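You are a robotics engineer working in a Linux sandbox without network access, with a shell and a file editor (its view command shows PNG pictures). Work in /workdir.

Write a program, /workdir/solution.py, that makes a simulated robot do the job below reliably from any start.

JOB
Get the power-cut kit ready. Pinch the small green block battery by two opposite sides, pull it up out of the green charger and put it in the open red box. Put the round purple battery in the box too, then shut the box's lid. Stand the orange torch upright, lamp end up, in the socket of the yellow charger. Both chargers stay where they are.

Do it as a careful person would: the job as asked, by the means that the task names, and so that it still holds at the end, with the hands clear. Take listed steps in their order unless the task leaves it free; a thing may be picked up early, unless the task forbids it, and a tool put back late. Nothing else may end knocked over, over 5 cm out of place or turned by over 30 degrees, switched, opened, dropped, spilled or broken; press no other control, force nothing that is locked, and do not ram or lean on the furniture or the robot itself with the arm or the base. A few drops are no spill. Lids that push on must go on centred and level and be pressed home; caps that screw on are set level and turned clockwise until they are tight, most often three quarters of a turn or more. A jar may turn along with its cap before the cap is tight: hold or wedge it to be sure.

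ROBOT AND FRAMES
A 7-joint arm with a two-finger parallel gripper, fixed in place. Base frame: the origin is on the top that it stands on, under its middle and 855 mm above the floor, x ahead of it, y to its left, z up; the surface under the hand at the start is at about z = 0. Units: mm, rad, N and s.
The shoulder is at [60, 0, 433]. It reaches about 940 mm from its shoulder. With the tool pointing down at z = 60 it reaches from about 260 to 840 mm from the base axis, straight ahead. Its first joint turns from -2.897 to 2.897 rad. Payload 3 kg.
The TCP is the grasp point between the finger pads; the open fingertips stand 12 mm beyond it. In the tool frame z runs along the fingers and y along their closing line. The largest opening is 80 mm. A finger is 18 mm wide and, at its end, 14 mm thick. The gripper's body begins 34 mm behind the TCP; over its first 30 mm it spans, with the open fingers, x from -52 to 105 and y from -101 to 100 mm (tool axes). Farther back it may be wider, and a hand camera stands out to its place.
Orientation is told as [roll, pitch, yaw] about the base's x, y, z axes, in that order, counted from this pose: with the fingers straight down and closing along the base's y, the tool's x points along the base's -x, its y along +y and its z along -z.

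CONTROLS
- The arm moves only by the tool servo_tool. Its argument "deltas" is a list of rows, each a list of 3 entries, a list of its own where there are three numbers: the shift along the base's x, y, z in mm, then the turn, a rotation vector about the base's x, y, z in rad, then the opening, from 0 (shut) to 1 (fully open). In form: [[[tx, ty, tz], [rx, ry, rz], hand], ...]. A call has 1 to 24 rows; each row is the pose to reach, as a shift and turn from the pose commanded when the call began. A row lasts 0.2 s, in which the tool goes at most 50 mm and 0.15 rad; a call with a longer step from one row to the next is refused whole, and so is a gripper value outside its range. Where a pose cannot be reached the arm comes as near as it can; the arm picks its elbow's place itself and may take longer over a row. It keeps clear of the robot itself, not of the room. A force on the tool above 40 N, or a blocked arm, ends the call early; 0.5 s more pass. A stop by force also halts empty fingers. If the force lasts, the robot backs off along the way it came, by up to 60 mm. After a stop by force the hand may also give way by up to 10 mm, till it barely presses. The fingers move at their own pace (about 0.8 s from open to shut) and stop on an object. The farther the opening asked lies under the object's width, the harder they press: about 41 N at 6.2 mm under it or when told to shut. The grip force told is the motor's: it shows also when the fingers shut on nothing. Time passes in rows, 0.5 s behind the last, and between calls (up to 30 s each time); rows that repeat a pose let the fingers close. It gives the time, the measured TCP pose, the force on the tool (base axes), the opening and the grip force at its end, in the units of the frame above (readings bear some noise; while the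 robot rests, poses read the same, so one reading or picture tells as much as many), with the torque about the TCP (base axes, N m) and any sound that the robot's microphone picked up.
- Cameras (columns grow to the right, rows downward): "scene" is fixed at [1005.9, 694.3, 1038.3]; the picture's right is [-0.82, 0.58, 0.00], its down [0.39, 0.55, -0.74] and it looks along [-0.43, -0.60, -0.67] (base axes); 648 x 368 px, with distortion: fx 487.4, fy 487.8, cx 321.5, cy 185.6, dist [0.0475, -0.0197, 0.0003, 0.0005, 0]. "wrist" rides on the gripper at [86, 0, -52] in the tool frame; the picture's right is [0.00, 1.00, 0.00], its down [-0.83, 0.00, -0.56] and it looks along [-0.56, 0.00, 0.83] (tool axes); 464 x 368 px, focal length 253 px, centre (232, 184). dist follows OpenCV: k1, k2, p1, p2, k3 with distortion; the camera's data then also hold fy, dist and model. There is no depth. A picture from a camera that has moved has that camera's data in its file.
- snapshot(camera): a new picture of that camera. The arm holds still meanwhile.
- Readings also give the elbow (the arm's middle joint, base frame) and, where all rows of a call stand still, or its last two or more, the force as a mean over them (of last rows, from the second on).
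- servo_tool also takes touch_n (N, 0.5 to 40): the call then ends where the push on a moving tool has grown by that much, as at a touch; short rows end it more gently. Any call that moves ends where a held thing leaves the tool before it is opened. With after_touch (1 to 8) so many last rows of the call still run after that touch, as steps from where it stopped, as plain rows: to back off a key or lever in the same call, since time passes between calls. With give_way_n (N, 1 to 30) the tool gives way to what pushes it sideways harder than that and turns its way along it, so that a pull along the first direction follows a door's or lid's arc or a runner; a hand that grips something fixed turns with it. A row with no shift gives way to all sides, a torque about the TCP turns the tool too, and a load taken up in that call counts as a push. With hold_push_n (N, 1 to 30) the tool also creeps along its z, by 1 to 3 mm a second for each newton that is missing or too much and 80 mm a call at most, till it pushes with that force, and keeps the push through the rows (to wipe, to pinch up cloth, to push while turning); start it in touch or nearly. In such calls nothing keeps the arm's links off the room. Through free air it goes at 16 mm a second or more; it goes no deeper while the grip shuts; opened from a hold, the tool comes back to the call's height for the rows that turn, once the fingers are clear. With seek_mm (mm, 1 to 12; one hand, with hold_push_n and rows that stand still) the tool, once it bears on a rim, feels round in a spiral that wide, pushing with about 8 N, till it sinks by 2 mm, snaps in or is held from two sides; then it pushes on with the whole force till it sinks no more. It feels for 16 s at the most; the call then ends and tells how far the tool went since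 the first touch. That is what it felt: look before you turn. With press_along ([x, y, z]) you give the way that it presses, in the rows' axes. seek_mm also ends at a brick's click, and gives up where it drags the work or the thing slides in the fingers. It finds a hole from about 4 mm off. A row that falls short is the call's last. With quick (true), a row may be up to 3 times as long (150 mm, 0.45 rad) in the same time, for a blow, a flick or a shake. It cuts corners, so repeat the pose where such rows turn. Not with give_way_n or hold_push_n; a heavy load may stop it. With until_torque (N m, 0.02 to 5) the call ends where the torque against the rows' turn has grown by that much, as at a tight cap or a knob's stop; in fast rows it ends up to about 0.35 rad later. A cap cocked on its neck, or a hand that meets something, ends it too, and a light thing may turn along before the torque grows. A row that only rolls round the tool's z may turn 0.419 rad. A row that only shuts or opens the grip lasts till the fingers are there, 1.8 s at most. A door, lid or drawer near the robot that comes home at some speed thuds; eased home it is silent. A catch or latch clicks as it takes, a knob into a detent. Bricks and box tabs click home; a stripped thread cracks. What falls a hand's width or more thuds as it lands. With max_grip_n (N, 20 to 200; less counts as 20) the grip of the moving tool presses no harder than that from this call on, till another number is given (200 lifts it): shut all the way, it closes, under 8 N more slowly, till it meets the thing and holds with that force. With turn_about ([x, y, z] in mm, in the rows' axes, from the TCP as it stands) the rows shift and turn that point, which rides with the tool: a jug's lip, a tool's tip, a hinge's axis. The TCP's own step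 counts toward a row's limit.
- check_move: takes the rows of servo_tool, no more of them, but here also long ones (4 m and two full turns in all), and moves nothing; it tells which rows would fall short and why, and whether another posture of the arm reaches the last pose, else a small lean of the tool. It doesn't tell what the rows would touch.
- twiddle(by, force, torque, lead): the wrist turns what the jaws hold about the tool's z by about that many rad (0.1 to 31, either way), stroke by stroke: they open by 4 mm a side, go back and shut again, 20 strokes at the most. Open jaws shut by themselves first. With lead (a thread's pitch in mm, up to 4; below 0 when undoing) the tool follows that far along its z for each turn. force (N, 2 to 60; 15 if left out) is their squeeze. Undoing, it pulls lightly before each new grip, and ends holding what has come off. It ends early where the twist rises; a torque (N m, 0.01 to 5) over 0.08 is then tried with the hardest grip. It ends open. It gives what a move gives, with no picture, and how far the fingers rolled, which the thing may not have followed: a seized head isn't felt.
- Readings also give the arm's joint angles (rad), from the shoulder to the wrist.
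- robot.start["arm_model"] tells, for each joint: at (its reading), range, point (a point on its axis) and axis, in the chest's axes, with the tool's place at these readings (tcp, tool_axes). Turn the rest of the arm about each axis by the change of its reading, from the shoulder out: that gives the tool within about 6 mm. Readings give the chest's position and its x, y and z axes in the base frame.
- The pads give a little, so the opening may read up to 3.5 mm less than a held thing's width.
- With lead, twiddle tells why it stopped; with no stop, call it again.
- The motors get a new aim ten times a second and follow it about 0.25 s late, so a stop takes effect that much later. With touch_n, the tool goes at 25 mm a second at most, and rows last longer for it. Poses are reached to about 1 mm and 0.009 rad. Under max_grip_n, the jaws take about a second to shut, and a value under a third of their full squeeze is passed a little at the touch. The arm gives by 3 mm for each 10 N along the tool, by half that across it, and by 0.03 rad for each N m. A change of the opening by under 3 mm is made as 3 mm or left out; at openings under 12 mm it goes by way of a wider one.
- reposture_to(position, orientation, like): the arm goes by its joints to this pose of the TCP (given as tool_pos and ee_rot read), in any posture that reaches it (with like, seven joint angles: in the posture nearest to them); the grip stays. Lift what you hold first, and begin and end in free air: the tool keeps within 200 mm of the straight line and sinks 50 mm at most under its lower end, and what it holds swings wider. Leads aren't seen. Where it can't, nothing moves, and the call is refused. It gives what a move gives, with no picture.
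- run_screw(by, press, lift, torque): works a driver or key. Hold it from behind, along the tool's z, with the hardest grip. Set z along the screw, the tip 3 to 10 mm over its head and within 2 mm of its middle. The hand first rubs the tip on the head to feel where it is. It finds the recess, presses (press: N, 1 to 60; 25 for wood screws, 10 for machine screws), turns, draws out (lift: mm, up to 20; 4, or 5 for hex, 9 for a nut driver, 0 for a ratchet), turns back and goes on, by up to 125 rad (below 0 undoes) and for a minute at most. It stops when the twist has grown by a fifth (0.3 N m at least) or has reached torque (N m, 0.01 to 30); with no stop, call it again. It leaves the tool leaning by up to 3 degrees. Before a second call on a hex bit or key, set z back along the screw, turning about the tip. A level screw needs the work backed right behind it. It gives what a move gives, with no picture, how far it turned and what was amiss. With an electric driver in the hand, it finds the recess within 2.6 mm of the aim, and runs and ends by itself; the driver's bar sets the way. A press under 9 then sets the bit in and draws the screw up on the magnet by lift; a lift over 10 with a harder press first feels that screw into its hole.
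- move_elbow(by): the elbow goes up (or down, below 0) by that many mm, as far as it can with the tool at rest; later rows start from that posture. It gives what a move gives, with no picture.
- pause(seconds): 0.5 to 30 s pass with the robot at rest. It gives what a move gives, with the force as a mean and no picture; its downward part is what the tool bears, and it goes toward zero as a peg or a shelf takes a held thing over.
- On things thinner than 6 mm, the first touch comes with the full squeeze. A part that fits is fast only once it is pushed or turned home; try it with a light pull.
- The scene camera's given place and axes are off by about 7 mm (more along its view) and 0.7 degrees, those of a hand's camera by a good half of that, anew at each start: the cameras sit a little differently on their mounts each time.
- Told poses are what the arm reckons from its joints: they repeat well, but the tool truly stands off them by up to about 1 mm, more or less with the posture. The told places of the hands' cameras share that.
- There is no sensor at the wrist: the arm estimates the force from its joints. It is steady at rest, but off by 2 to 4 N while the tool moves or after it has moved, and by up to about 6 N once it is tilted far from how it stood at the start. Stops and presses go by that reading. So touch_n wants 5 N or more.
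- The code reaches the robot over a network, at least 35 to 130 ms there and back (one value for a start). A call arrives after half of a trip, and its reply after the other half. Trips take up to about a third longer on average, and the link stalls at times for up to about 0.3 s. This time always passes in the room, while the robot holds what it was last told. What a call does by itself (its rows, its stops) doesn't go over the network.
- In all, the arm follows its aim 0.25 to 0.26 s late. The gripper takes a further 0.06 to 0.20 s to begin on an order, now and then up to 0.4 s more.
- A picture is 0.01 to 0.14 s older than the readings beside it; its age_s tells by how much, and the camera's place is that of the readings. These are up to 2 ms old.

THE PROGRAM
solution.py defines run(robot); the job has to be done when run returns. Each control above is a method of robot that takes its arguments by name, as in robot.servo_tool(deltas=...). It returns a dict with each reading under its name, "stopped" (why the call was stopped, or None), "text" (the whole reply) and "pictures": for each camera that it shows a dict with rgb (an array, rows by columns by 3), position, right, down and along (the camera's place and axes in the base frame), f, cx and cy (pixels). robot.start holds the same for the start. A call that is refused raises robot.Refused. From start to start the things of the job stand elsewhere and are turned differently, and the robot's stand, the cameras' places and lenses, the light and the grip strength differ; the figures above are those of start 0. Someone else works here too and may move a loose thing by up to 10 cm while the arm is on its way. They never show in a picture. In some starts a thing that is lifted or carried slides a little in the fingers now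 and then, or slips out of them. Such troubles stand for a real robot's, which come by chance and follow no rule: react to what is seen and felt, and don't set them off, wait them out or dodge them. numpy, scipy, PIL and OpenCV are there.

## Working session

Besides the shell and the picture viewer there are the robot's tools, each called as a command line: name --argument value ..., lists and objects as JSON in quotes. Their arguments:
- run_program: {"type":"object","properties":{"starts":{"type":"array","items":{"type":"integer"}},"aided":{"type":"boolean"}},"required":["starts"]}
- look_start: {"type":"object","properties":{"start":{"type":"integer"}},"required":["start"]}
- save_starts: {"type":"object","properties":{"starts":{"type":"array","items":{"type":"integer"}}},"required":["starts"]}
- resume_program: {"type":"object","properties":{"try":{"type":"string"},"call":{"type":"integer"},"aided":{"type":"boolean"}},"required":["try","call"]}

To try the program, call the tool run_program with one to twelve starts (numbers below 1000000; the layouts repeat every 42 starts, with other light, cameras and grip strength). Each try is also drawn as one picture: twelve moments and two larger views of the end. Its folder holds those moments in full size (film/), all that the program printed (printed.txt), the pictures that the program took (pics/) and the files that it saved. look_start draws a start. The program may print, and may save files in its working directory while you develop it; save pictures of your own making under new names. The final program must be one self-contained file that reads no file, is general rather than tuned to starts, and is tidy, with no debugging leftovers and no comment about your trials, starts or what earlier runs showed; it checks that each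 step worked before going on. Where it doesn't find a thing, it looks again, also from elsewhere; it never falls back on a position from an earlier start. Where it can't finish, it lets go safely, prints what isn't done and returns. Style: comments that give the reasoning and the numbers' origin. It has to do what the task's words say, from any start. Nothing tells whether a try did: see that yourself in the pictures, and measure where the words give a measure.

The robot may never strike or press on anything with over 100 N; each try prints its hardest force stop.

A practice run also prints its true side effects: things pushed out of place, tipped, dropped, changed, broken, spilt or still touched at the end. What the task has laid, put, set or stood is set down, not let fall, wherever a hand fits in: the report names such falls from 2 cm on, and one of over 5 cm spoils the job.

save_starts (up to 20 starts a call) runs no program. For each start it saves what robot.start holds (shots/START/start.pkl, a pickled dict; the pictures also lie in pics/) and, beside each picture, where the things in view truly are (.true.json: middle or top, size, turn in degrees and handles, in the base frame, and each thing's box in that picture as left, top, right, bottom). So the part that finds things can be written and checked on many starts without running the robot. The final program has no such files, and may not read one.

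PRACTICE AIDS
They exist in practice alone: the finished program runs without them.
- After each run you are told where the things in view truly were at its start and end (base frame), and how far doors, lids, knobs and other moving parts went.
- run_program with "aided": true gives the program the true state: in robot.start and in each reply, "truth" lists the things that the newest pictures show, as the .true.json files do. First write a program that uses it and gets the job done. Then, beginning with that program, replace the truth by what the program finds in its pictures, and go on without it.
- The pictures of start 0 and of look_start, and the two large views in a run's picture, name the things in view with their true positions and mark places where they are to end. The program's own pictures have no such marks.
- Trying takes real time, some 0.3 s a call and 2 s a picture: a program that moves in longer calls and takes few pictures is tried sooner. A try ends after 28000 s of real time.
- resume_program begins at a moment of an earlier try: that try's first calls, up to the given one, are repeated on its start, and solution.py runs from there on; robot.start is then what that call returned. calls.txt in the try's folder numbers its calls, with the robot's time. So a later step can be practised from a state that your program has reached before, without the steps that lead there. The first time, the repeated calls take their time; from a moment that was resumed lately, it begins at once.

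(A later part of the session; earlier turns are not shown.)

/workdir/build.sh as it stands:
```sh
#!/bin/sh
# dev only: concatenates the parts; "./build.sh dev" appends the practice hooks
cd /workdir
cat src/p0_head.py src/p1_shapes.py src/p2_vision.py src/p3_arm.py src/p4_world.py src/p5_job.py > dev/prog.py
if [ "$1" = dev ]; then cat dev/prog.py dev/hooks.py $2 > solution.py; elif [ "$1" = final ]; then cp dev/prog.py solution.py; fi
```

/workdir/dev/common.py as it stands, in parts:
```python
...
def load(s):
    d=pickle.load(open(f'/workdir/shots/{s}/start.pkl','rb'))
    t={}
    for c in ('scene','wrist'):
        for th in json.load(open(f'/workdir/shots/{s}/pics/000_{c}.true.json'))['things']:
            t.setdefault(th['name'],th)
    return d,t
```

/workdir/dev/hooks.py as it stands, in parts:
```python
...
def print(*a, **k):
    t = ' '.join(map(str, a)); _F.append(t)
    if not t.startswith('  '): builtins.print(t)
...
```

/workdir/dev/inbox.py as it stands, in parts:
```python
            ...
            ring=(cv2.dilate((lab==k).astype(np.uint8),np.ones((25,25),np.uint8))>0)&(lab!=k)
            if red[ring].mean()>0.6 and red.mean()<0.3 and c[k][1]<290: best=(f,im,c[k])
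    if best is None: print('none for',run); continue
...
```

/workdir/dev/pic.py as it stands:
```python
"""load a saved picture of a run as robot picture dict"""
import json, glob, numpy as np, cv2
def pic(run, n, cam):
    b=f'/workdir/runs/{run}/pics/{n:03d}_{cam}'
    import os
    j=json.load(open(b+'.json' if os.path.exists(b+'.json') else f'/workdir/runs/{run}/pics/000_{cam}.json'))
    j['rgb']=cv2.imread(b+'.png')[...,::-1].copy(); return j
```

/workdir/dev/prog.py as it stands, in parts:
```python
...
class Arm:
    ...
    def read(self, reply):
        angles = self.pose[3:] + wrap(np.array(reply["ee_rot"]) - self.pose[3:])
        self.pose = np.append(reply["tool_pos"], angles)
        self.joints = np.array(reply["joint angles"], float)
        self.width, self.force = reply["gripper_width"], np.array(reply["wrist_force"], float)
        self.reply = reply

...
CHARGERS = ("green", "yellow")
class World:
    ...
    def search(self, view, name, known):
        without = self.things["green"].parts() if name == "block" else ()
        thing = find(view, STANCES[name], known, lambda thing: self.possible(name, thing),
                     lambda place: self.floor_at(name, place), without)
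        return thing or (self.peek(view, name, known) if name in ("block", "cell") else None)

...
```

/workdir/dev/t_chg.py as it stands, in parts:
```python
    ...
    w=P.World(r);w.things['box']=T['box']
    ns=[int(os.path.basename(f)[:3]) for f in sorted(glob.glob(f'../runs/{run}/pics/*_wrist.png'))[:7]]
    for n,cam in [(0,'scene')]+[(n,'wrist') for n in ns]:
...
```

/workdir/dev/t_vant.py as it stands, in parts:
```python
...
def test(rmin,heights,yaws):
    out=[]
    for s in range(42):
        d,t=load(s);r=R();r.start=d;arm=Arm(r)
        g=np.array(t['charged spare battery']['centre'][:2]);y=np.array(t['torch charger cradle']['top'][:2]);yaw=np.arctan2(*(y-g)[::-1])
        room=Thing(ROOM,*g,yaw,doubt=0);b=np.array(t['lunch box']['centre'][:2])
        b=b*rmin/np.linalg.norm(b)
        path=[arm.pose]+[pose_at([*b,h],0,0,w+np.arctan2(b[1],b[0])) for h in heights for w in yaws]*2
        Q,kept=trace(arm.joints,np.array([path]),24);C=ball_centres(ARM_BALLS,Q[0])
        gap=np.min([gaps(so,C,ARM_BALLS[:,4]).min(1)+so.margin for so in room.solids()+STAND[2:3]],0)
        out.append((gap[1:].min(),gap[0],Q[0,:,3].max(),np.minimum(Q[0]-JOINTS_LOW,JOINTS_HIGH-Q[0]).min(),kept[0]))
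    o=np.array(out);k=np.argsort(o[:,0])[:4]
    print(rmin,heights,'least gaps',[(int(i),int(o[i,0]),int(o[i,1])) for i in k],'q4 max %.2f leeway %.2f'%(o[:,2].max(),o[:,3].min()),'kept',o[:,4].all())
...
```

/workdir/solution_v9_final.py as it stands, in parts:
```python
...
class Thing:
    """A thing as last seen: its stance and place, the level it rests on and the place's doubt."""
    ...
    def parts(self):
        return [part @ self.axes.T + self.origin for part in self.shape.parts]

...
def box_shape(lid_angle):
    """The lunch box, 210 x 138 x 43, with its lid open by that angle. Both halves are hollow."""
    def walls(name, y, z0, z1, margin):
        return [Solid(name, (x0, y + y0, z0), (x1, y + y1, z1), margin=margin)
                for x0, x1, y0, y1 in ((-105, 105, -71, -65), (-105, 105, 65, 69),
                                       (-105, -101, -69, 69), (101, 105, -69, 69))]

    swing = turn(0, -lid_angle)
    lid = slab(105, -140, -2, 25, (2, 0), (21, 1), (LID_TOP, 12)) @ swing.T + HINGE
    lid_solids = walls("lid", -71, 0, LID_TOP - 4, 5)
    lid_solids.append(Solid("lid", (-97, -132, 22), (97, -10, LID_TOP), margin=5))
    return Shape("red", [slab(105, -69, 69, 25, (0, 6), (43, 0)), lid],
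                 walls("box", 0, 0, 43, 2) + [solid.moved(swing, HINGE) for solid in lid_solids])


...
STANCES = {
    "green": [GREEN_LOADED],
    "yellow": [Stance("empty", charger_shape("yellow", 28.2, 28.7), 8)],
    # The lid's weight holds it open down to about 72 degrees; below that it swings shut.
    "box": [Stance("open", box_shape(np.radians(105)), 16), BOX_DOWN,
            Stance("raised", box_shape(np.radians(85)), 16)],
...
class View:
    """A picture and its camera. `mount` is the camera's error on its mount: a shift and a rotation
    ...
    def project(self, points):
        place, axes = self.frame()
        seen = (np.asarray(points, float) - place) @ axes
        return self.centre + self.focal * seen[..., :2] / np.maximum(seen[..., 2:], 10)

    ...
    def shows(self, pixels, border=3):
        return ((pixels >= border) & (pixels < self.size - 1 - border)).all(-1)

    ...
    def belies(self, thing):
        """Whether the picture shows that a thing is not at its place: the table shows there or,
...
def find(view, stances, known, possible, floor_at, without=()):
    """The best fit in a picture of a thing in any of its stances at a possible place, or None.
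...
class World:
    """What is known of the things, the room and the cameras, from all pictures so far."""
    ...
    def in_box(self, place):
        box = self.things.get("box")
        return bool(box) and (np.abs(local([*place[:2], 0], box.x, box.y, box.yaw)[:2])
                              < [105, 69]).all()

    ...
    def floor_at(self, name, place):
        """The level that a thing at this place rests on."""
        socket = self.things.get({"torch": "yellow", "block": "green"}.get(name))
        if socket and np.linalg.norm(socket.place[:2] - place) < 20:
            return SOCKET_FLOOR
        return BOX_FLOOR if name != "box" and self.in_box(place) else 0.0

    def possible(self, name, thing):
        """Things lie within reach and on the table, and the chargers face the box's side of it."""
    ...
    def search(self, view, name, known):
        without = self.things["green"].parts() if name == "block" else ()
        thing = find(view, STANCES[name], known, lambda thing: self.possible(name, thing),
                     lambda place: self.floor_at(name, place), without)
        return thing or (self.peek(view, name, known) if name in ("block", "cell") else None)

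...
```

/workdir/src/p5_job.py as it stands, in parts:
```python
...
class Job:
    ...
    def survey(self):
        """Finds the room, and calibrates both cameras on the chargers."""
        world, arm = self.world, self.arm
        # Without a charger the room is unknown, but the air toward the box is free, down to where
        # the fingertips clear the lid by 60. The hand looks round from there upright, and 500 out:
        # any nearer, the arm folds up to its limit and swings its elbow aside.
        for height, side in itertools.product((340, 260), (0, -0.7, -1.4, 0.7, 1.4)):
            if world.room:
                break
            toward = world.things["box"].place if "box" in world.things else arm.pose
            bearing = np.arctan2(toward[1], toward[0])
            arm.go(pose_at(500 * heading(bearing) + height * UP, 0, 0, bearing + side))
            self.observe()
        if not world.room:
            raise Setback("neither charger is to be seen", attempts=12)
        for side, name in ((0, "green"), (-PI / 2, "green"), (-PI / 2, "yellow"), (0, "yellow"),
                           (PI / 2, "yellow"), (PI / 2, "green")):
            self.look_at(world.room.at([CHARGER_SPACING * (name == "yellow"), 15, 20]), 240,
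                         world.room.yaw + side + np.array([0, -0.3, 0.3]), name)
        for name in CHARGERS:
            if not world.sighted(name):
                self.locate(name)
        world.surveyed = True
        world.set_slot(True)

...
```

```bash
cd /workdir; sed -i 's/# any nearer, the arm folds up to its limit/# much nearer, the arm folds up to its limit/' src/p5_job.py; ./build.sh; cp solution_v9_final.py solution.py; cd dev; cat > t_reg.py <<'EOF'
import sys,glob,os,re,pickle,importlib
import numpy as np
P=importlib.import_module(sys.argv[1])
from common import load
from pic import pic
class R: Refused=Exception
r=R();r.start=load(0)[0];res={}
for run in sorted(glob.glob('../runs/0[23]?_start10??')):
    s=int(run[-4:]);run=os.path.basename(run)
    if s==1039 or int(run[:3])>30: continue
    t=load(s%42)[1];rad=np.radians;y=t['torch charger cradle'];B=t['lunch box'];g=t['charged spare battery']
    Y=P.Thing(P.STANCES['yellow'][0],*y['top'][:2],rad(y['yaw'])+np.pi,doubt=8);G=P.Thing(P.GREEN_EMPTY,*g['centre'][:2],rad(g['yaw'])+np.pi)
    w=P.World(r);w.things={'box':P.Thing(P.STANCES['box'][0],*B['centre'][:2],rad(B['yaw'])),'green':G,'yellow':Y}
    for f in sorted(glob.glob(f'../runs/{run}/pics/*_wrist.png'))[9:]:
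        n=int(os.path.basename(f)[:3]);v=P.View(pic(run,n,'wrist'),np.zeros(6),3)
        if v.shows(v.project(Y.place),15):
            a=w.search(v,'yellow',Y);res[run,n,'yellow']=a and (a.x-Y.x,a.y-Y.y,a.doubt,v.belies(a))
        b=P.find(v,P.STANCES['block'],None,lambda th:w.possible('block',th),lambda p:w.floor_at('block',p),[p+0 for p in P.Thing(P.GREEN_LOADED,G.x,G.y,G.yaw).parts()])
        res[run,n,'block']=b and (b.x,b.y,b.stance.name,bool(w.in_box(b.place)),np.hypot(b.x-G.x,b.y-G.y))
pickle.dump(res,open(f'/tmp/reg_{sys.argv[1]}.pkl','wb'))
EOF
export OMP_NUM_THREADS=1 OPENBLAS_NUM_THREADS=1; time (python t_reg.py v9 & python t_reg.py prog; wait); python - <<'EOF'
import pickle,numpy as np
a,b=(pickle.load(open(f'/tmp/reg_{m}.pkl','rb')) for m in('v9','prog'))
K=[k for k in a if k[2]=='yellow'];print('yellow',len(K),'found',sum(bool(a[k]) for k in K),sum(bool(b[k]) for k in K),'belied',sum(bool(a[k] and a[k][3]) for k in K),sum(bool(b[k] and b[k][3]) for k in K))
d=np.array([np.hypot(a[k][0]-b[k][0],a[k][1]-b[k][1]) for k in K if a[k] and b[k]]);print(' shift pct',np.percentile(d,[50,90,99,100]).round(2))
print(' lost',[k[:2] for k in K if a[k] and not b[k]]);print(' far',[(k[:2],np.round(b[k][:3])) for k in K if b[k] and np.hypot(*b[k][:2])>15])
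K=[k for k in a if k[2]=='block'];print('block',len(K),'in box',sum(bool(a[k] and a[k][3]) for k in K),sum(bool(b[k] and b[k][3]) for k in K))
for nm,r in(('v9',a),('new',b)): print(' ',nm,'outside',[(k[0][-4:],k[1],r[k][2],int(r[k][4])) for k in K if r[k] and not r[k][3]])
print(' lost',[(k[0][-4:],k[1]) for k in K if a[k] and a[k][3] and not b[k]]);print(' stance differs',[(k[0][-4:],k[1],a[k][2],b[k][2]) for k in K if a[k] and b[k] and a[k][2]!=b[k][2]])
EOF
```

```text
yellow 247 found 189 195 belied 0 0
 shift pct [0.18 0.79 1.95 8.04]
 lost [('030_start1037', 172), ('030_start1041', 47)]
 far [(('030_start1041', 113), array([16., -7.,  5.])), (('030_start1041', 117), array([ 13., -11.,   5.]))]
block 803 in box 94 96
  v9 outside [('1002', 47, 'standing', 36), ('1005', 87, 'flat', 742), ('1005', 135, 'standing', 244), ('1006', 113, 'standing', 241), ('1012', 123, 'flat', 1048), ('1012', 129, 'flat', 997), ('1014', 121, 'standing', 242), ('1026', 44, 'flat', 58), ('1028', 58, 'on edge', 50), ('1029', 108, 'standing', 236), ('1030', 53, 'flat', 682), ('1030', 73, 'standing', 27), ('1030', 96, 'standing', 553), ('1038', 50, 'standing', 32), ('1041', 132, 'standing', 249)]
  new outside [('1001', 137, 'standing', 242), ('1002', 47, 'on edge', 52), ('1004', 124, 'standing', 243), ('1005', 87, 'flat', 742), ('1005', 135, 'standing', 245), ('1007', 122, 'standing', 240), ('1012', 118, 'standing', 241), ('1012', 123, 'flat', 1048), ('1012', 129, 'flat', 997), ('1015', 127, 'standing', 240), ('1018', 114, 'standing', 246), ('1025', 126, 'standing', 241), ('1028', 58, 'flat', 56), ('1030', 53, 'flat', 682), ('1030', 73, 'standing', 27), ('1030', 96, 'standing', 553), ('1032', 110, 'standing', 238), ('1038', 50, 'standing', 36), ('1040', 114, 'standing', 246), ('1042', 109,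 'standing', 238)]
 lost [('1032', 51)]
 stance differs [('1002', 47, 'standing', 'on edge'), ('1028', 58, 'on edge', 'flat')]
real	0m52.588s
user	1m33.733s
sys	0m1.650s
```

```bash
cd /workdir; grep -n "watched" src/p5_job.py; python - <<'EOF'
def rep(f,a,b):
    s=open(f).read();assert s.count(a)==1,a;open(f,'w').write(s.replace(a,b))
rep('src/p4_world.py','''        without = self.things["green"].parts() if name == "block" else ()
''','''        # Neither the green charger nor the glow round the yellow one's lamps is the block.
        without = [part for charger in CHARGERS if name == "block"
                   for part in self.things[charger].parts()]
''')
EOF
./build.sh; awk 'length>100' dev/prog.py; cd dev; sed -i "s/\[p+0 for p in P.Thing(P.GREEN_LOADED,G.x,G.y,G.yaw).parts()\]/P.Thing(P.GREEN_LOADED,G.x,G.y,G.yaw).parts()+Y.parts()/" t_reg.py; OMP_NUM_THREADS=1 python t_reg.py prog; python - <<'EOF'
import pickle,numpy as np
r=pickle.load(open(f'/tmp/reg_prog.pkl','rb'))
K=[k for k in r if k[2]=='block'];print(sum(bool(r[k] and r[k][3]) for k in K),'outside',[(k[0][-4:],k[1],r[k][2],int(r[k][4])) for k in K if r[k] and not r[k][3]])
EOF
sed -n 262,470p ../src/p5_job.py
```

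```text
151:        sought = "green" if name == "block" and "green" in world.watched else name
211:            return [name for name in world.watched if not (arm.load and arm.load.name == name)
217:        for name in world.watched:
251:        if "green" in world.watched and name == "block":
471:        world.watched = ["box", "yellow", "torch"]
96 outside [('1002', 47, 'on edge', 52), ('1005', 87, 'flat', 742), ('1012', 123, 'flat', 1048), ('1012', 129, 'flat', 997), ('1028', 58, 'flat', 56), ('1030', 53, 'flat', 682), ('1030', 73, 'standing', 27), ('1030', 96, 'standing', 553), ('1038', 50, 'standing', 36)]
            arm.load.stance, arm.load.up = TORCH_UP, arm.load.axes[:, 2]
        for pose in [shifted(at, rise * UP)] + righting[:-1]:
            arm.go(pose, 10)
        self.observe()
        if thing.stance is TORCH_DOWN:
            self.set_aside()
            raise Setback("the torch lay on its side and has to be taken anew")
        # What has slid hangs by its very top and swings easily, so it is put back and taken anew.
        if arm.load.sunk > 10 and self.regrips < 10:
            self.regrips += 1
            self.lower(at, rise)
            arm.set_fingers(opening)
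            world.things[name] = thing
            arm.go(shifted(arm.pose, rise * UP), 14)
            raise Setback(f"the {name} has slid in the fingers")

    def hold_over(self, spots, costs, height, yaws, touching=("table",)):
        """Takes the load over the best of the spots, to that height even if it sinks on the way.
        Looks how it sits in the fingers by then, and returns the pose at which it would rest.
        The costs have a row for each spot, with one entry or with one for each yaw."""
        arm, load = self.arm, self.arm.load
        # A battery settles by itself if it is set down askew by up to 0.25 rad.
        level = load.resting_pose(spots[0], 0)[4]
        leans = {0.0, 0.0 if load.name == "torch" else float(np.clip(0.25 - level, -0.25, 0.25))}
        options = list(itertools.product(spots, yaws, leans))
        costs = np.reshape(costs, (len(spots), -1)) + np.zeros(len(yaws))
        rests = [load.resting_pose(*option) for option in options]
        _, chosen = self.travel(self.planner(
            [[shifted(rest, (height + load.sag()) * UP), rest, shifted(rest, RETREAT)]
             for rest in rests],
            np.repeat(costs, len(leans)) + [5 * abs(lean) for _, _, lean in options],
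            load.letting_go, touching=touching))
        self.observe()
        rest = load.resting_pose(*options[chosen])
        rest[5] = arm.pose[5] + wrap(rest[5] - arm.pose[5])
        return rest

    def lower(self, rest, slack):
        """Lowers the load toward the pose `rest` until it bears on something. Tells whether that
        is within `slack` above that pose. An early touch is felt for again, as it may be noise."""
        arm = self.arm
        arm.go(np.concatenate([rest[:2], arm.pose[2:3], rest[3:]]))
        while True:
            before = arm.pose[2]
            if not arm.feel(shifted(rest, -10 * UP)) or arm.pose[2] < rest[2] + 2:
                return True
            if before - arm.pose[2] < 2:
                return arm.pose[2] < rest[2] + slack

    def release(self, floor):
        """Opens the fingers round the resting load and draws them straight up."""
        arm, load = self.arm, self.arm.load
        self.world.things[load.name] = load.left_at(arm.pose, floor)
        self.fallen.pop(load.name, None)
        arm.set_fingers(load.letting_go)
        arm.go(shifted(arm.pose, RETREAT), 14)

    def set_aside(self, no_way=None):
        """Sets the load down on a roomy spot nearby, well within the table's edges. If it has been
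        in the way, the spot is one where it no longer is; a lying torch is laid so that the arm can
        right it. That takes long to work out, so fewer spots are tried for it."""
        world, arm, load = self.world, self.arm, self.arm.load
        sparse = 2 if load.stance is TORCH_DOWN else 1
        grid = world.room.at([(x, y, 0) for x in range(-150, 281, 43 * sparse)
                              for y in range(-20, 301, 40 * sparse)])
        spots = np.vstack([load.foot(arm.pose) * [1, 1, 0], grid])
        room = np.min([gaps(solid, spots + 20 * UP, 0) for solid in world.solids()
                       if solid.name != "table"], 0)
        costs = (np.linalg.norm(spots - spots[0], axis=1) / 150
                 + 4 * np.maximum(1 - room / 130, 0)
                 + np.maximum(np.linalg.norm(spots, axis=1) - 700, 0) / 40)
        best = [k for k, spot in enumerate(spots)
                if room[k] > 35 and world.on_table(spot, -60) and not world.in_box(spot)]
        if no_way:
            for k in best:
                aside = Thing(load.stance, *spots[k, :2], 0, doubt=6)
                costs[k] += min(no_way.strain_among(world.solids(torch=aside)), 20)
        # The spot right below stays among those tried: a cramped arm may get to no other.
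        best = sorted(best, key=lambda k: (k > 0, costs[k]))[:1 + 12 // sparse]
        spots, costs, yaws = spots[best], costs[best, None], arm.pose[5] + ALL_ROUND[::2]
        if load.stance is TORCH_DOWN:
            costs = costs + [self.cost_of_righting(spot, yaws) for spot in spots]
        rest = self.hold_over(spots, costs, 18, yaws)
        if not self.lower(rest, 24):
            arm.go(shifted(arm.pose, 30 * UP))
            raise Setback(f"the {load.name} met something above the table")
        self.release(0.0)
        self.observe()

    def cost_of_righting(self, spot, yaws):
        """What it would take to right the torch after laying it on a spot, for each of the hand's
        yaws all round. Since it may roll a little when let go, the yaws next to each count too."""
        arm, load = self.arm, self.arm.load
        laid = [load.left_at(load.resting_pose(spot, yaw), 0.0) for yaw in yaws]
        ways = [grip_way(torch, RIGHTING, *option) for torch in laid for option in RIGHTING.options]
        planner = self.planner(ways, np.tile(RIGHTING.costs, len(yaws)), RIGHTING.opening,
                               target="torch", touching=["table"])
        costs = planner.rate(arm.pose, arm.joints, planner.ways, planner.costs)[1]
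        costs = np.minimum(costs.reshape(len(yaws), -1).min(1), 20)
        return costs + (np.roll(costs, 1) + np.roll(costs, -1)) / 4

    def drag_planner(self, side):
        ways = [drag_way(self.world.things["box"], side, yaw) for yaw in ALONG + ACROSS]
        return self.planner(ways, [0, 0, 2, 2], 50, touching=("box",))

    def draw_box(self, side):
        """Draws the box along the table toward one of its sides."""
        world, arm, box = self.world, self.arm, self.world.things["box"]
        planner = self.drag_planner(side)
        way = planner.ways[self.travel(planner)[1]]
        self.check_box(box)
        if not arm.feel(way[1], 9):
            self.box_drawn += turn(2, box.yaw) @ side * BOX_SHIFT
            arm.feel(way[2], 14)
            arm.go(shifted(arm.pose, turn(2, box.yaw) @ side * -8), 8)
        arm.go(shifted(arm.pose, (way[0][2] - arm.pose[2]) * UP), 14)
        world.things["box"] = Thing(box.stance, *box.at(BOX_SHIFT * side)[:2], box.yaw, doubt=15)
        self.locate("box")

    def make_room(self, no_way):
        """Takes the torch out of the way or, failing that, draws the box a little aside. A load
        is put down first, and so gets a new grip as well."""
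        world, arm, box = self.world, self.arm, self.world.things["box"]
        target = no_way.planners[0].target
        torch_blocks = (target != "torch" and "torch" in world.things
                        and np.isfinite(no_way.strain_among(world.solids(torch=None))))
        if arm.load:
            torch_blocks = torch_blocks and np.isinf(no_way.strain_among(world.solids()))
            self.set_aside()
        if torch_blocks:
            self.pick("torch")
            return self.set_aside(no_way)
        inside = target and world.in_box(no_way.planners[0].ways[0, 1])
        if target and box.stance is not BOX_DOWN and not inside:
            sides = [heading(k * PI / 2) for k in range(4)]
            costs = [self.cost_of_drawing(box, side, no_way) for side in sides]
            for k in np.argsort(costs):
                if np.isfinite(costs[k]) and self.drag_planner(sides[k]).plan():
                    return self.draw_box(sides[k])
        self.daring = min(self.daring + 4, 12)
        self.locate(target if target in STANCES else "box", afresh=True)

    def cost_of_drawing(self, box, side, no_way):
        """The strain that is left with the box drawn to a side, if it may go there."""
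        world, drawn = self.world, Thing(box.stance, *box.at(BOX_SHIFT * side)[:2], box.yaw)
        body, lid = drawn.parts()
        if (np.linalg.norm(self.box_drawn + drawn.place - box.place) > BOX_SHIFT + 1
                or not world.on_table(body, 20) or any(
                    gaps(solid, np.vstack([body, lid]), 0).min() < 0
                    for solid in world.solids(box=None) if solid.name not in ("table", "block"))):
            return np.inf
        if no_way.planners[0].target == "lid":
            return (self.lid_planner(drawn).plan() or [np.inf])[0]
        return min(no_way.strain_among(world.solids(box=drawn)),
                   no_way.strain_among(world.solids(box=drawn, torch=None)) + 5)

    def lid_planner(self, box):
        """The hand tips the lid straight from above or, too near the base for that, leaning over
        the box or out to one side."""
        options = list(itertools.product((0, -36, 36, -72, 72), ALL_ROUND[::2], [0.0]))
        options += [(along, yaw, -lean * np.sin(yaw))
                    for along in (0, -36, 36) for yaw in ACROSS for lean in (0.2, 0.4)]
        options += [(72 * np.cos(yaw), yaw, pitch)
                    for yaw in ALONG for pitch in (0.3, 0.6, 0.9, 1.2)]
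        ways = [lid_way(box, *option) for option in options]
        costs = [abs(along) / 72 + abs(pitch) for along, _, pitch in options]
        return Planner(self.arm, self.world.solids(box=box), ways, costs, 0, target="lid")

    def check_box(self, planned):
        box = self.world.things["box"]
        if (box.doubt > 14 or np.linalg.norm(box.place - planned.place)
                + 100 * abs(wrap(box.yaw - planned.yaw)) > 12):
            raise Setback("the box stands elsewhere than planned")

    def needs_setting_down(self, name):
        """What has fallen into its place from a height is set down anew, if the hand gets at it."""
        fall = self.fallen.get(name, 0) - self.world.things[name].origin[2]
        return fall > 44 and self.daring < 12

    # The steps

    def stow(self, name):
        """Puts a battery into the box."""
        world, arm = self.world, self.arm
        if not arm.load:
            if world.in_box(world.things[name].place) and not self.needs_setting_down(name):
                return
            self.pick(name)
        box = world.things["box"]
        if box.stance is BOX_DOWN:
            self.locate("box")
            raise Setback("the box is not open")
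        spots = np.array([(x, y, BOX_FLOOR) for x in range(-66, 67, 33) for y in (-36, -12, 15)])
        # The block goes toward an end, to leave the hand room for the round battery.
        costs = -np.abs(spots[:, 0]) / 40 * (name == "block")
        rest = self.hold_over(box.at(spots), costs, 47, box.yaw + ALL_ROUND[::2])  # 8 over the rim
        self.check_box(box)
        # Unseen, the battery may hang up to 25 mm lower in the fingers; the rim is 38 higher.
        if not self.lower(rest, 28):
            arm.go(shifted(rest, RETREAT))
            world.things["box"] = box.lost()
            raise Setback(f"the {name} met something above the box's floor")
        self.release(BOX_FLOOR)
        if not world.in_box(self.locate(name).place):
            raise Setback(f"the {name} is not in the box")

    def shut_lid(self):
        """Tips the lid over, and presses it home."""
        world, arm = self.world, self.arm
```

```bash
cd /workdir; ./build.sh final; cp solution.py solution_v10_final.py; rm -rf src_v10; cp -r src src_v10; md5sum solution.py; python -m pyflakes solution.py 2>&1 | head; diff solution_v9_final.py solution.py | grep -c '^[<>]'
```

```text
d61a0a5b3391918625ad287087f2a650  solution.py
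python3.13: No module named pyflakes
33
```

run_program --starts '[1039,4987]'

```text
start 1039: the program ran to its end; ended at 280 s after 150 calls; force stops 1, the hardest at 40 N; side effects: none; picture: runs/038_start1039/film.png
truly, at the start (base frame, mm): charged spare battery middle [600.0, -220.0, 38.0], turned 180.0 degrees; lunch box middle [533.0, 22.0, 22.0], turned -131.0 degrees; torch battery middle [704.0, -137.0, 16.0], turned -9.0 degrees; second lunch box lid middle [618.0, -51.0, 110.0], turned to 105.0 degrees (shut 0.0, open 105.0); orange torch middle [827.0, -48.0, 86.0], turned 114.0 degrees; torch charger cradle top [840.0, -220.0, 13.0], turned 180.0 degrees; spares cabinet tape drawer middle [456.0, -293.0, 375.0], slid to 0.0 (shut 0.0, open 120.0); spares cabinet hooks drawer middle [456.0, -293.0, 443.0], slid to 0.0 (shut 0.0, open 120.0); spares cabinet washers drawer middle [343.0, -293.0, 375.0], slid to 0.0 (shut 0.0, open 120.0); spares cabinet found keys drawer middle [343.0, -293.0, 443.0], slid to 0.0 (shut 0.0, open 120.0); spares cabinet knobs drawer middle [456.0, -293.0, 511.0], slid to -0.0 (shut 0.0, open 120.0); spares cabinet bulbs drawer middle [569.0, -293.0, 375.0], slid to 0.0 (shut 0.0, open 120.0); spares cabinet plugs drawer middle [569.0, -293.0, 443.0], slid to 0.0 (shut 0.0, open 120.0)
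truly, at the end (base frame, mm): lunch box middle [533.0, 22.0, 22.0], turned -131.0 degrees; second lunch box lid middle [531.0, 24.0, 67.0], turned to -0.0 degrees (shut 0.0, open 105.0); orange torch middle [839.0, -220.0, 99.0], turned 27.0 degrees; torch charger cradle top [840.0, -220.0, 13.0], turned 180.0 degrees; battery charger middle [600.0, -203.0, 17.0], turned 180.0 degrees; spares cabinet washers drawer middle [343.0, -293.0, 375.0], slid to 0.0 (shut 0.0, open 120.0); battery charger plug middle [520.0, -388.0, 125.0], turned 180.0 degrees; battery charger cord middle [548.0, -332.0, 22.0]; torch charger middle [840.0, -203.0, 17.0], turned 180.0 degrees
truly, parts that move: second lunch box lid turns from 0 (shut) to 105 (open) degrees: 105 at the start, -0 to 105 on the way, -0 at the end; spares cabinet tape drawer slides from 0 (shut) to 120 (open) mm: 0 at the start, 0 to 0 on the way, 0 at the end; spares cabinet hooks drawer slides from 0 (shut) to 120 (open) mm: 0 at the start, 0 to 0 on the way, 0 at the end; spares cabinet washers drawer slides from 0 (shut) to 120 (open) mm: 0 at the start, 0 to 0 on the way, 0 at the end; spares cabinet found keys drawer slides from 0 (shut) to 120 (open) mm: 0 at the start, 0 to 0 on the way, 0 at the end; spares cabinet knobs drawer slides from 0 (shut) to 120 (open) mm: -0 at the start, -0 to -0 on the way, -0 at the end; spares cabinet bulbs drawer slides from 0 (shut) to 120 (open) mm: 0 at the start, 0 to 0 on the way, 0 at the end; spares cabinet plugs drawer slides from 0 (shut) to 120 (open) mm: 0 at the start, 0 to 0 on the way, 0 at the end
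the torch in its charger: the torch has slid in the fingers
Done.

start 4987: the program ran to its end; ended at 328 s after 176 calls; force stops 0; side effects: none; picture: runs/038_start4987/film.png
truly, at the start (base frame, mm): charged spare battery middle [600.0, -220.0, 38.0], turned -180.0 degrees; lunch box middle [533.0, 22.0, 22.0], turned -131.0 degrees; torch battery middle [704.0, -136.0, 16.0], turned -9.0 degrees; second lunch box lid middle [618.0, -51.0, 110.0], turned to 105.0 degrees (shut 0.0, open 105.0); orange torch middle [827.0, -48.0, 86.0], turned 114.0 degrees; torch charger cradle top [840.0, -220.0, 13.0], turned -180.0 degrees; spares cabinet bulbs drawer middle [570.0, -293.0, 375.0], slid to 0.0 (shut 0.0, open 120.0); spares cabinet plugs drawer middle [570.0, -293.0, 443.0], slid to 0.0 (shut 0.0, open 120.0); spares cabinet glides drawer middle [570.0, -293.0, 511.0], slid to 0.0 (shut 0.0, open 120.0); spares cabinet tape drawer middle [457.0, -293.0, 375.0], slid to 0.0 (shut 0.0, open 120.0); spares cabinet pen cells drawer middle [570.0, -293.0, 579.0], slid to 0.0 (shut 0.0, open 120.0); battery charger middle [600.0, -203.0, 17.0], turned -180.0 degrees; spares cabinet knobs drawer middle [457.0, -293.0, 511.0], slid to -0.0 (shut 0.0, open 120.0); torch charger middle [840.0, -203.0, 17.0], turned -180.0 degrees; torch charger plug middle [760.0, -388.0, 125.0], turned -180.0 degrees; spares cabinet torch cells drawer middle [457.0, -293.0, 579.0], slid to 0.0 (shut 0.0, open 120.0)
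truly, at the end (base frame, mm): lunch box middle [533.0, 22.0, 22.0], turned -131.0 degrees; second lunch box lid middle [531.0, 24.0, 67.0], turned to -0.0 degrees (shut 0.0, open 105.0); orange torch middle [841.0, -219.0, 99.0], turned 25.0 degrees; torch charger cradle top [840.0, -220.0, 13.0], turned -180.0 degrees; spares cabinet tape drawer middle [457.0, -293.0, 375.0], slid to 0.0 (shut 0.0, open 120.0); spares cabinet plugs drawer middle [570.0, -293.0, 443.0], slid to 0.0 (shut 0.0, open 120.0); battery charger middle [600.0, -204.0, 17.0], turned 180.0 degrees; spares cabinet hooks drawer middle [457.0, -293.0, 443.0], slid to 0.0 (shut 0.0, open 120.0); spares cabinet glides drawer middle [570.0, -293.0, 511.0], slid to 0.0 (shut 0.0, open 120.0); spares cabinet washers drawer middle [344.0, -293.0, 375.0], slid to 0.0 (shut 0.0, open 120.0); spares cabinet knobs drawer middle [457.0, -293.0, 511.0], slid to -0.0 (shut 0.0, open 120.0); spares cabinet found keys drawer middle [344.0, -293.0, 443.0], slid to 0.0 (shut 0.0, open 120.0); spares cabinet pen cells drawer middle [570.0, -293.0, 579.0], slid to 0.0 (shut 0.0, open 120.0); battery charger plug middle [520.0, -388.0, 125.0], turned -180.0 degrees; battery charger cord middle [548.0, -333.0, 22.0]; spares cabinet torch cells drawer middle [457.0, -293.0, 579.0], slid to 0.0 (shut 0.0, open 120.0)
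truly, parts that move: second lunch box lid turns from 0 (shut) to 105 (open) degrees: 105 at the start, -0 to 105 on the way, -0 at the end; spares cabinet bulbs drawer slides from 0 (shut) to 120 (open) mm: 0 at the start, 0 to 0 on the way, 0 at the end; spares cabinet plugs drawer slides from 0 (shut) to 120 (open) mm: 0 at the start, 0 to 0 on the way, 0 at the end; spares cabinet glides drawer slides from 0 (shut) to 120 (open) mm: 0 at the start, 0 to 0 on the way, 0 at the end; spares cabinet tape drawer slides from 0 (shut) to 120 (open) mm: 0 at the start, 0 to 0 on the way, 0 at the end; spares cabinet pen cells drawer slides from 0 (shut) to 120 (open) mm: 0 at the start, 0 to 0 on the way, 0 at the end; spares cabinet knobs drawer slides from 0 (shut) to 120 (open) mm: -0 at the start, -0 to -0 on the way, -0 at the end; spares cabinet torch cells drawer slides from 0 (shut) to 120 (open) mm: 0 at the start, 0 to 0 on the way, 0 at the end
the block battery in the box: the block has slipped out of the fingers
the block battery in the box: the block has slipped out of the fingers
the block battery in the box: the block lies elsewhere than planned
the round battery in the box: the cell lies elsewhere than planned
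the torch in its charger: the torch has slipped out of the fingers
Done.
```

```bash
cd /workdir; md5sum solution.py solution_v10_final.py; cat > dev/ends.py <<'EOF'
"""Contact sheet: batteries in the box (top) and the last scene picture (bottom) of each run."""
import sys, glob, os, subprocess
import numpy as np, cv2
runs=sys.argv[1:];cols=[]
for run in runs:
    subprocess.run([sys.executable,os.path.dirname(os.path.abspath(__file__))+'/inbox.py',run]);a=cv2.imread('/tmp/inbox.png')
    e=cv2.imread(sorted(glob.glob(run+'/film/*.png'))[-1]);h,w=e.shape[:2]
    hsv=cv2.cvtColor(e,cv2.COLOR_BGR2HSV);red=(((hsv[...,0]<4)|(hsv[...,0]>174))&(hsv[...,1]>150)&(hsv[...,2]>70)).astype(np.uint8)
    red=cv2.morphologyEx(red,cv2.MORPH_OPEN,np.ones((7,7),np.uint8));c=np.median(np.argwhere(red),0) if red.any() else (h/2,w/2)
    cw,ch=int(w*0.55),int(w*0.55*200/300);x=int(np.clip(c[1]-cw*0.62,0,w-cw));y=int(np.clip(c[0]-ch*0.6,0,h-ch))
    cols.append(np.vstack([cv2.resize(a,(300,240)),cv2.resize(e[y:y+ch,x:x+cw],(300,200),interpolation=cv2.INTER_AREA)]))
n=min(len(cols),5)
while len(cols)%n: cols.append(np.zeros_like(cols[0]))
cv2.imwrite('/tmp/ends.png',np.vstack([np.hstack(cols[i:i+n]) for i in range(0,len(cols),n)]))
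EOF
python dev/ends.py runs/038_start1039 runs/038_start4987
```

```text
d61a0a5b3391918625ad287087f2a650  solution.py
d61a0a5b3391918625ad287087f2a650  solution_v10_final.py
none for runs/038_start1039Traceback (most recent call last):
  File "/workdir/dev/inbox.py", line 25, in <module>
    while len(tiles)%n: tiles.append(np.zeros_like(tiles[0]))
          ~~~~~~~~~~^~
ZeroDivisionError: integer modulo by zero
```

View /tmp/ends.png

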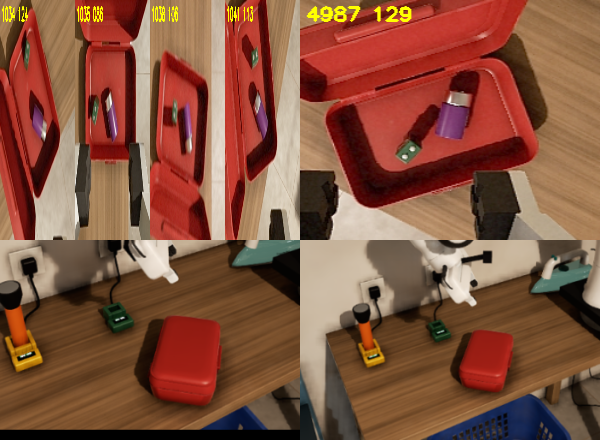

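```bash
cd /workdir; python - <<'EOF'
import cv2,numpy as np,glob
F=sorted(glob.glob('/workdir/runs/038_start1039/pics/*_wrist.png'));T=[]
for f in F[9:21]:
    im=cv2.imread(f);im=(255*(im/255.)**0.7).astype(np.uint8);im=cv2.resize(im,(290,230),interpolation=cv2.INTER_AREA);cv2.putText(im,f[-13:-10],(5,20),0,0.6,(0,255,255),2);T.append(im)
cv2.imwrite('/tmp/a.png',np.vstack([np.hstack(T[i:i+4]) for i in(0,4,8)]))
EOF
```

```text
(no output)
```

View /tmp/a.png

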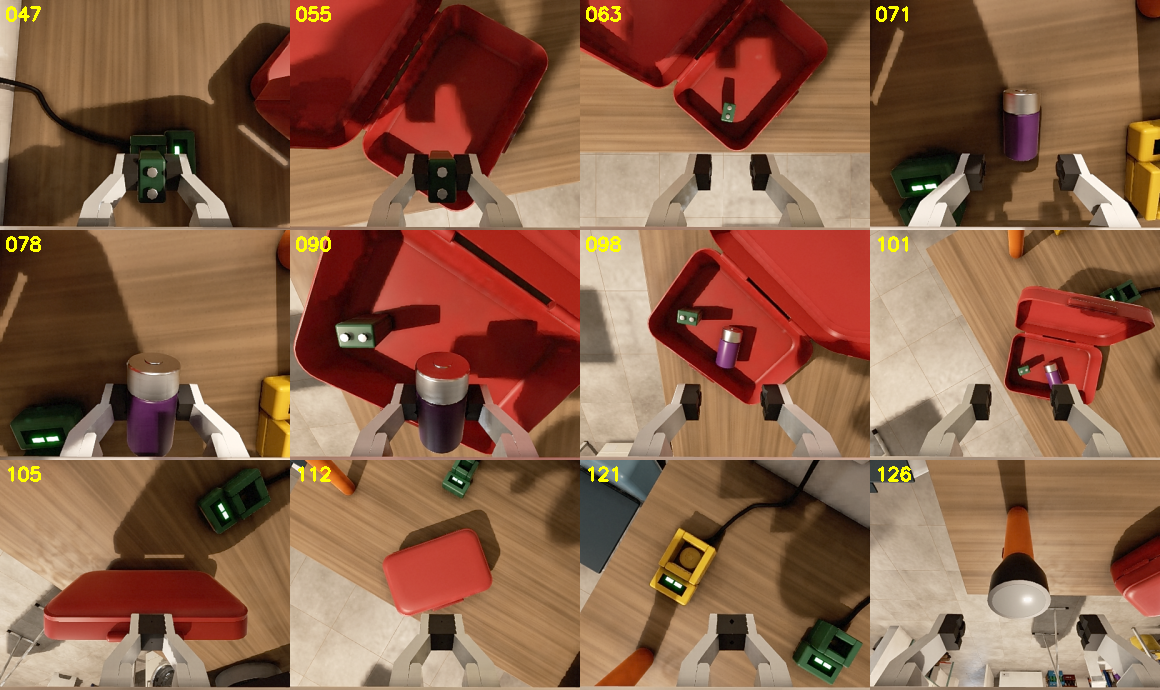

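```bash
cd /workdir; sed -i 's/red.mean()<0.3 /red.mean()<0.42 /; s/    if best is None: print(.none for.,run); continue/    if best is None: print("none for",run); tiles.append(np.zeros((240,264,3),np.uint8)); continue/' dev/inbox.py; md5sum solution.py
```

```text
d61a0a5b3391918625ad287087f2a650  solution.py
```

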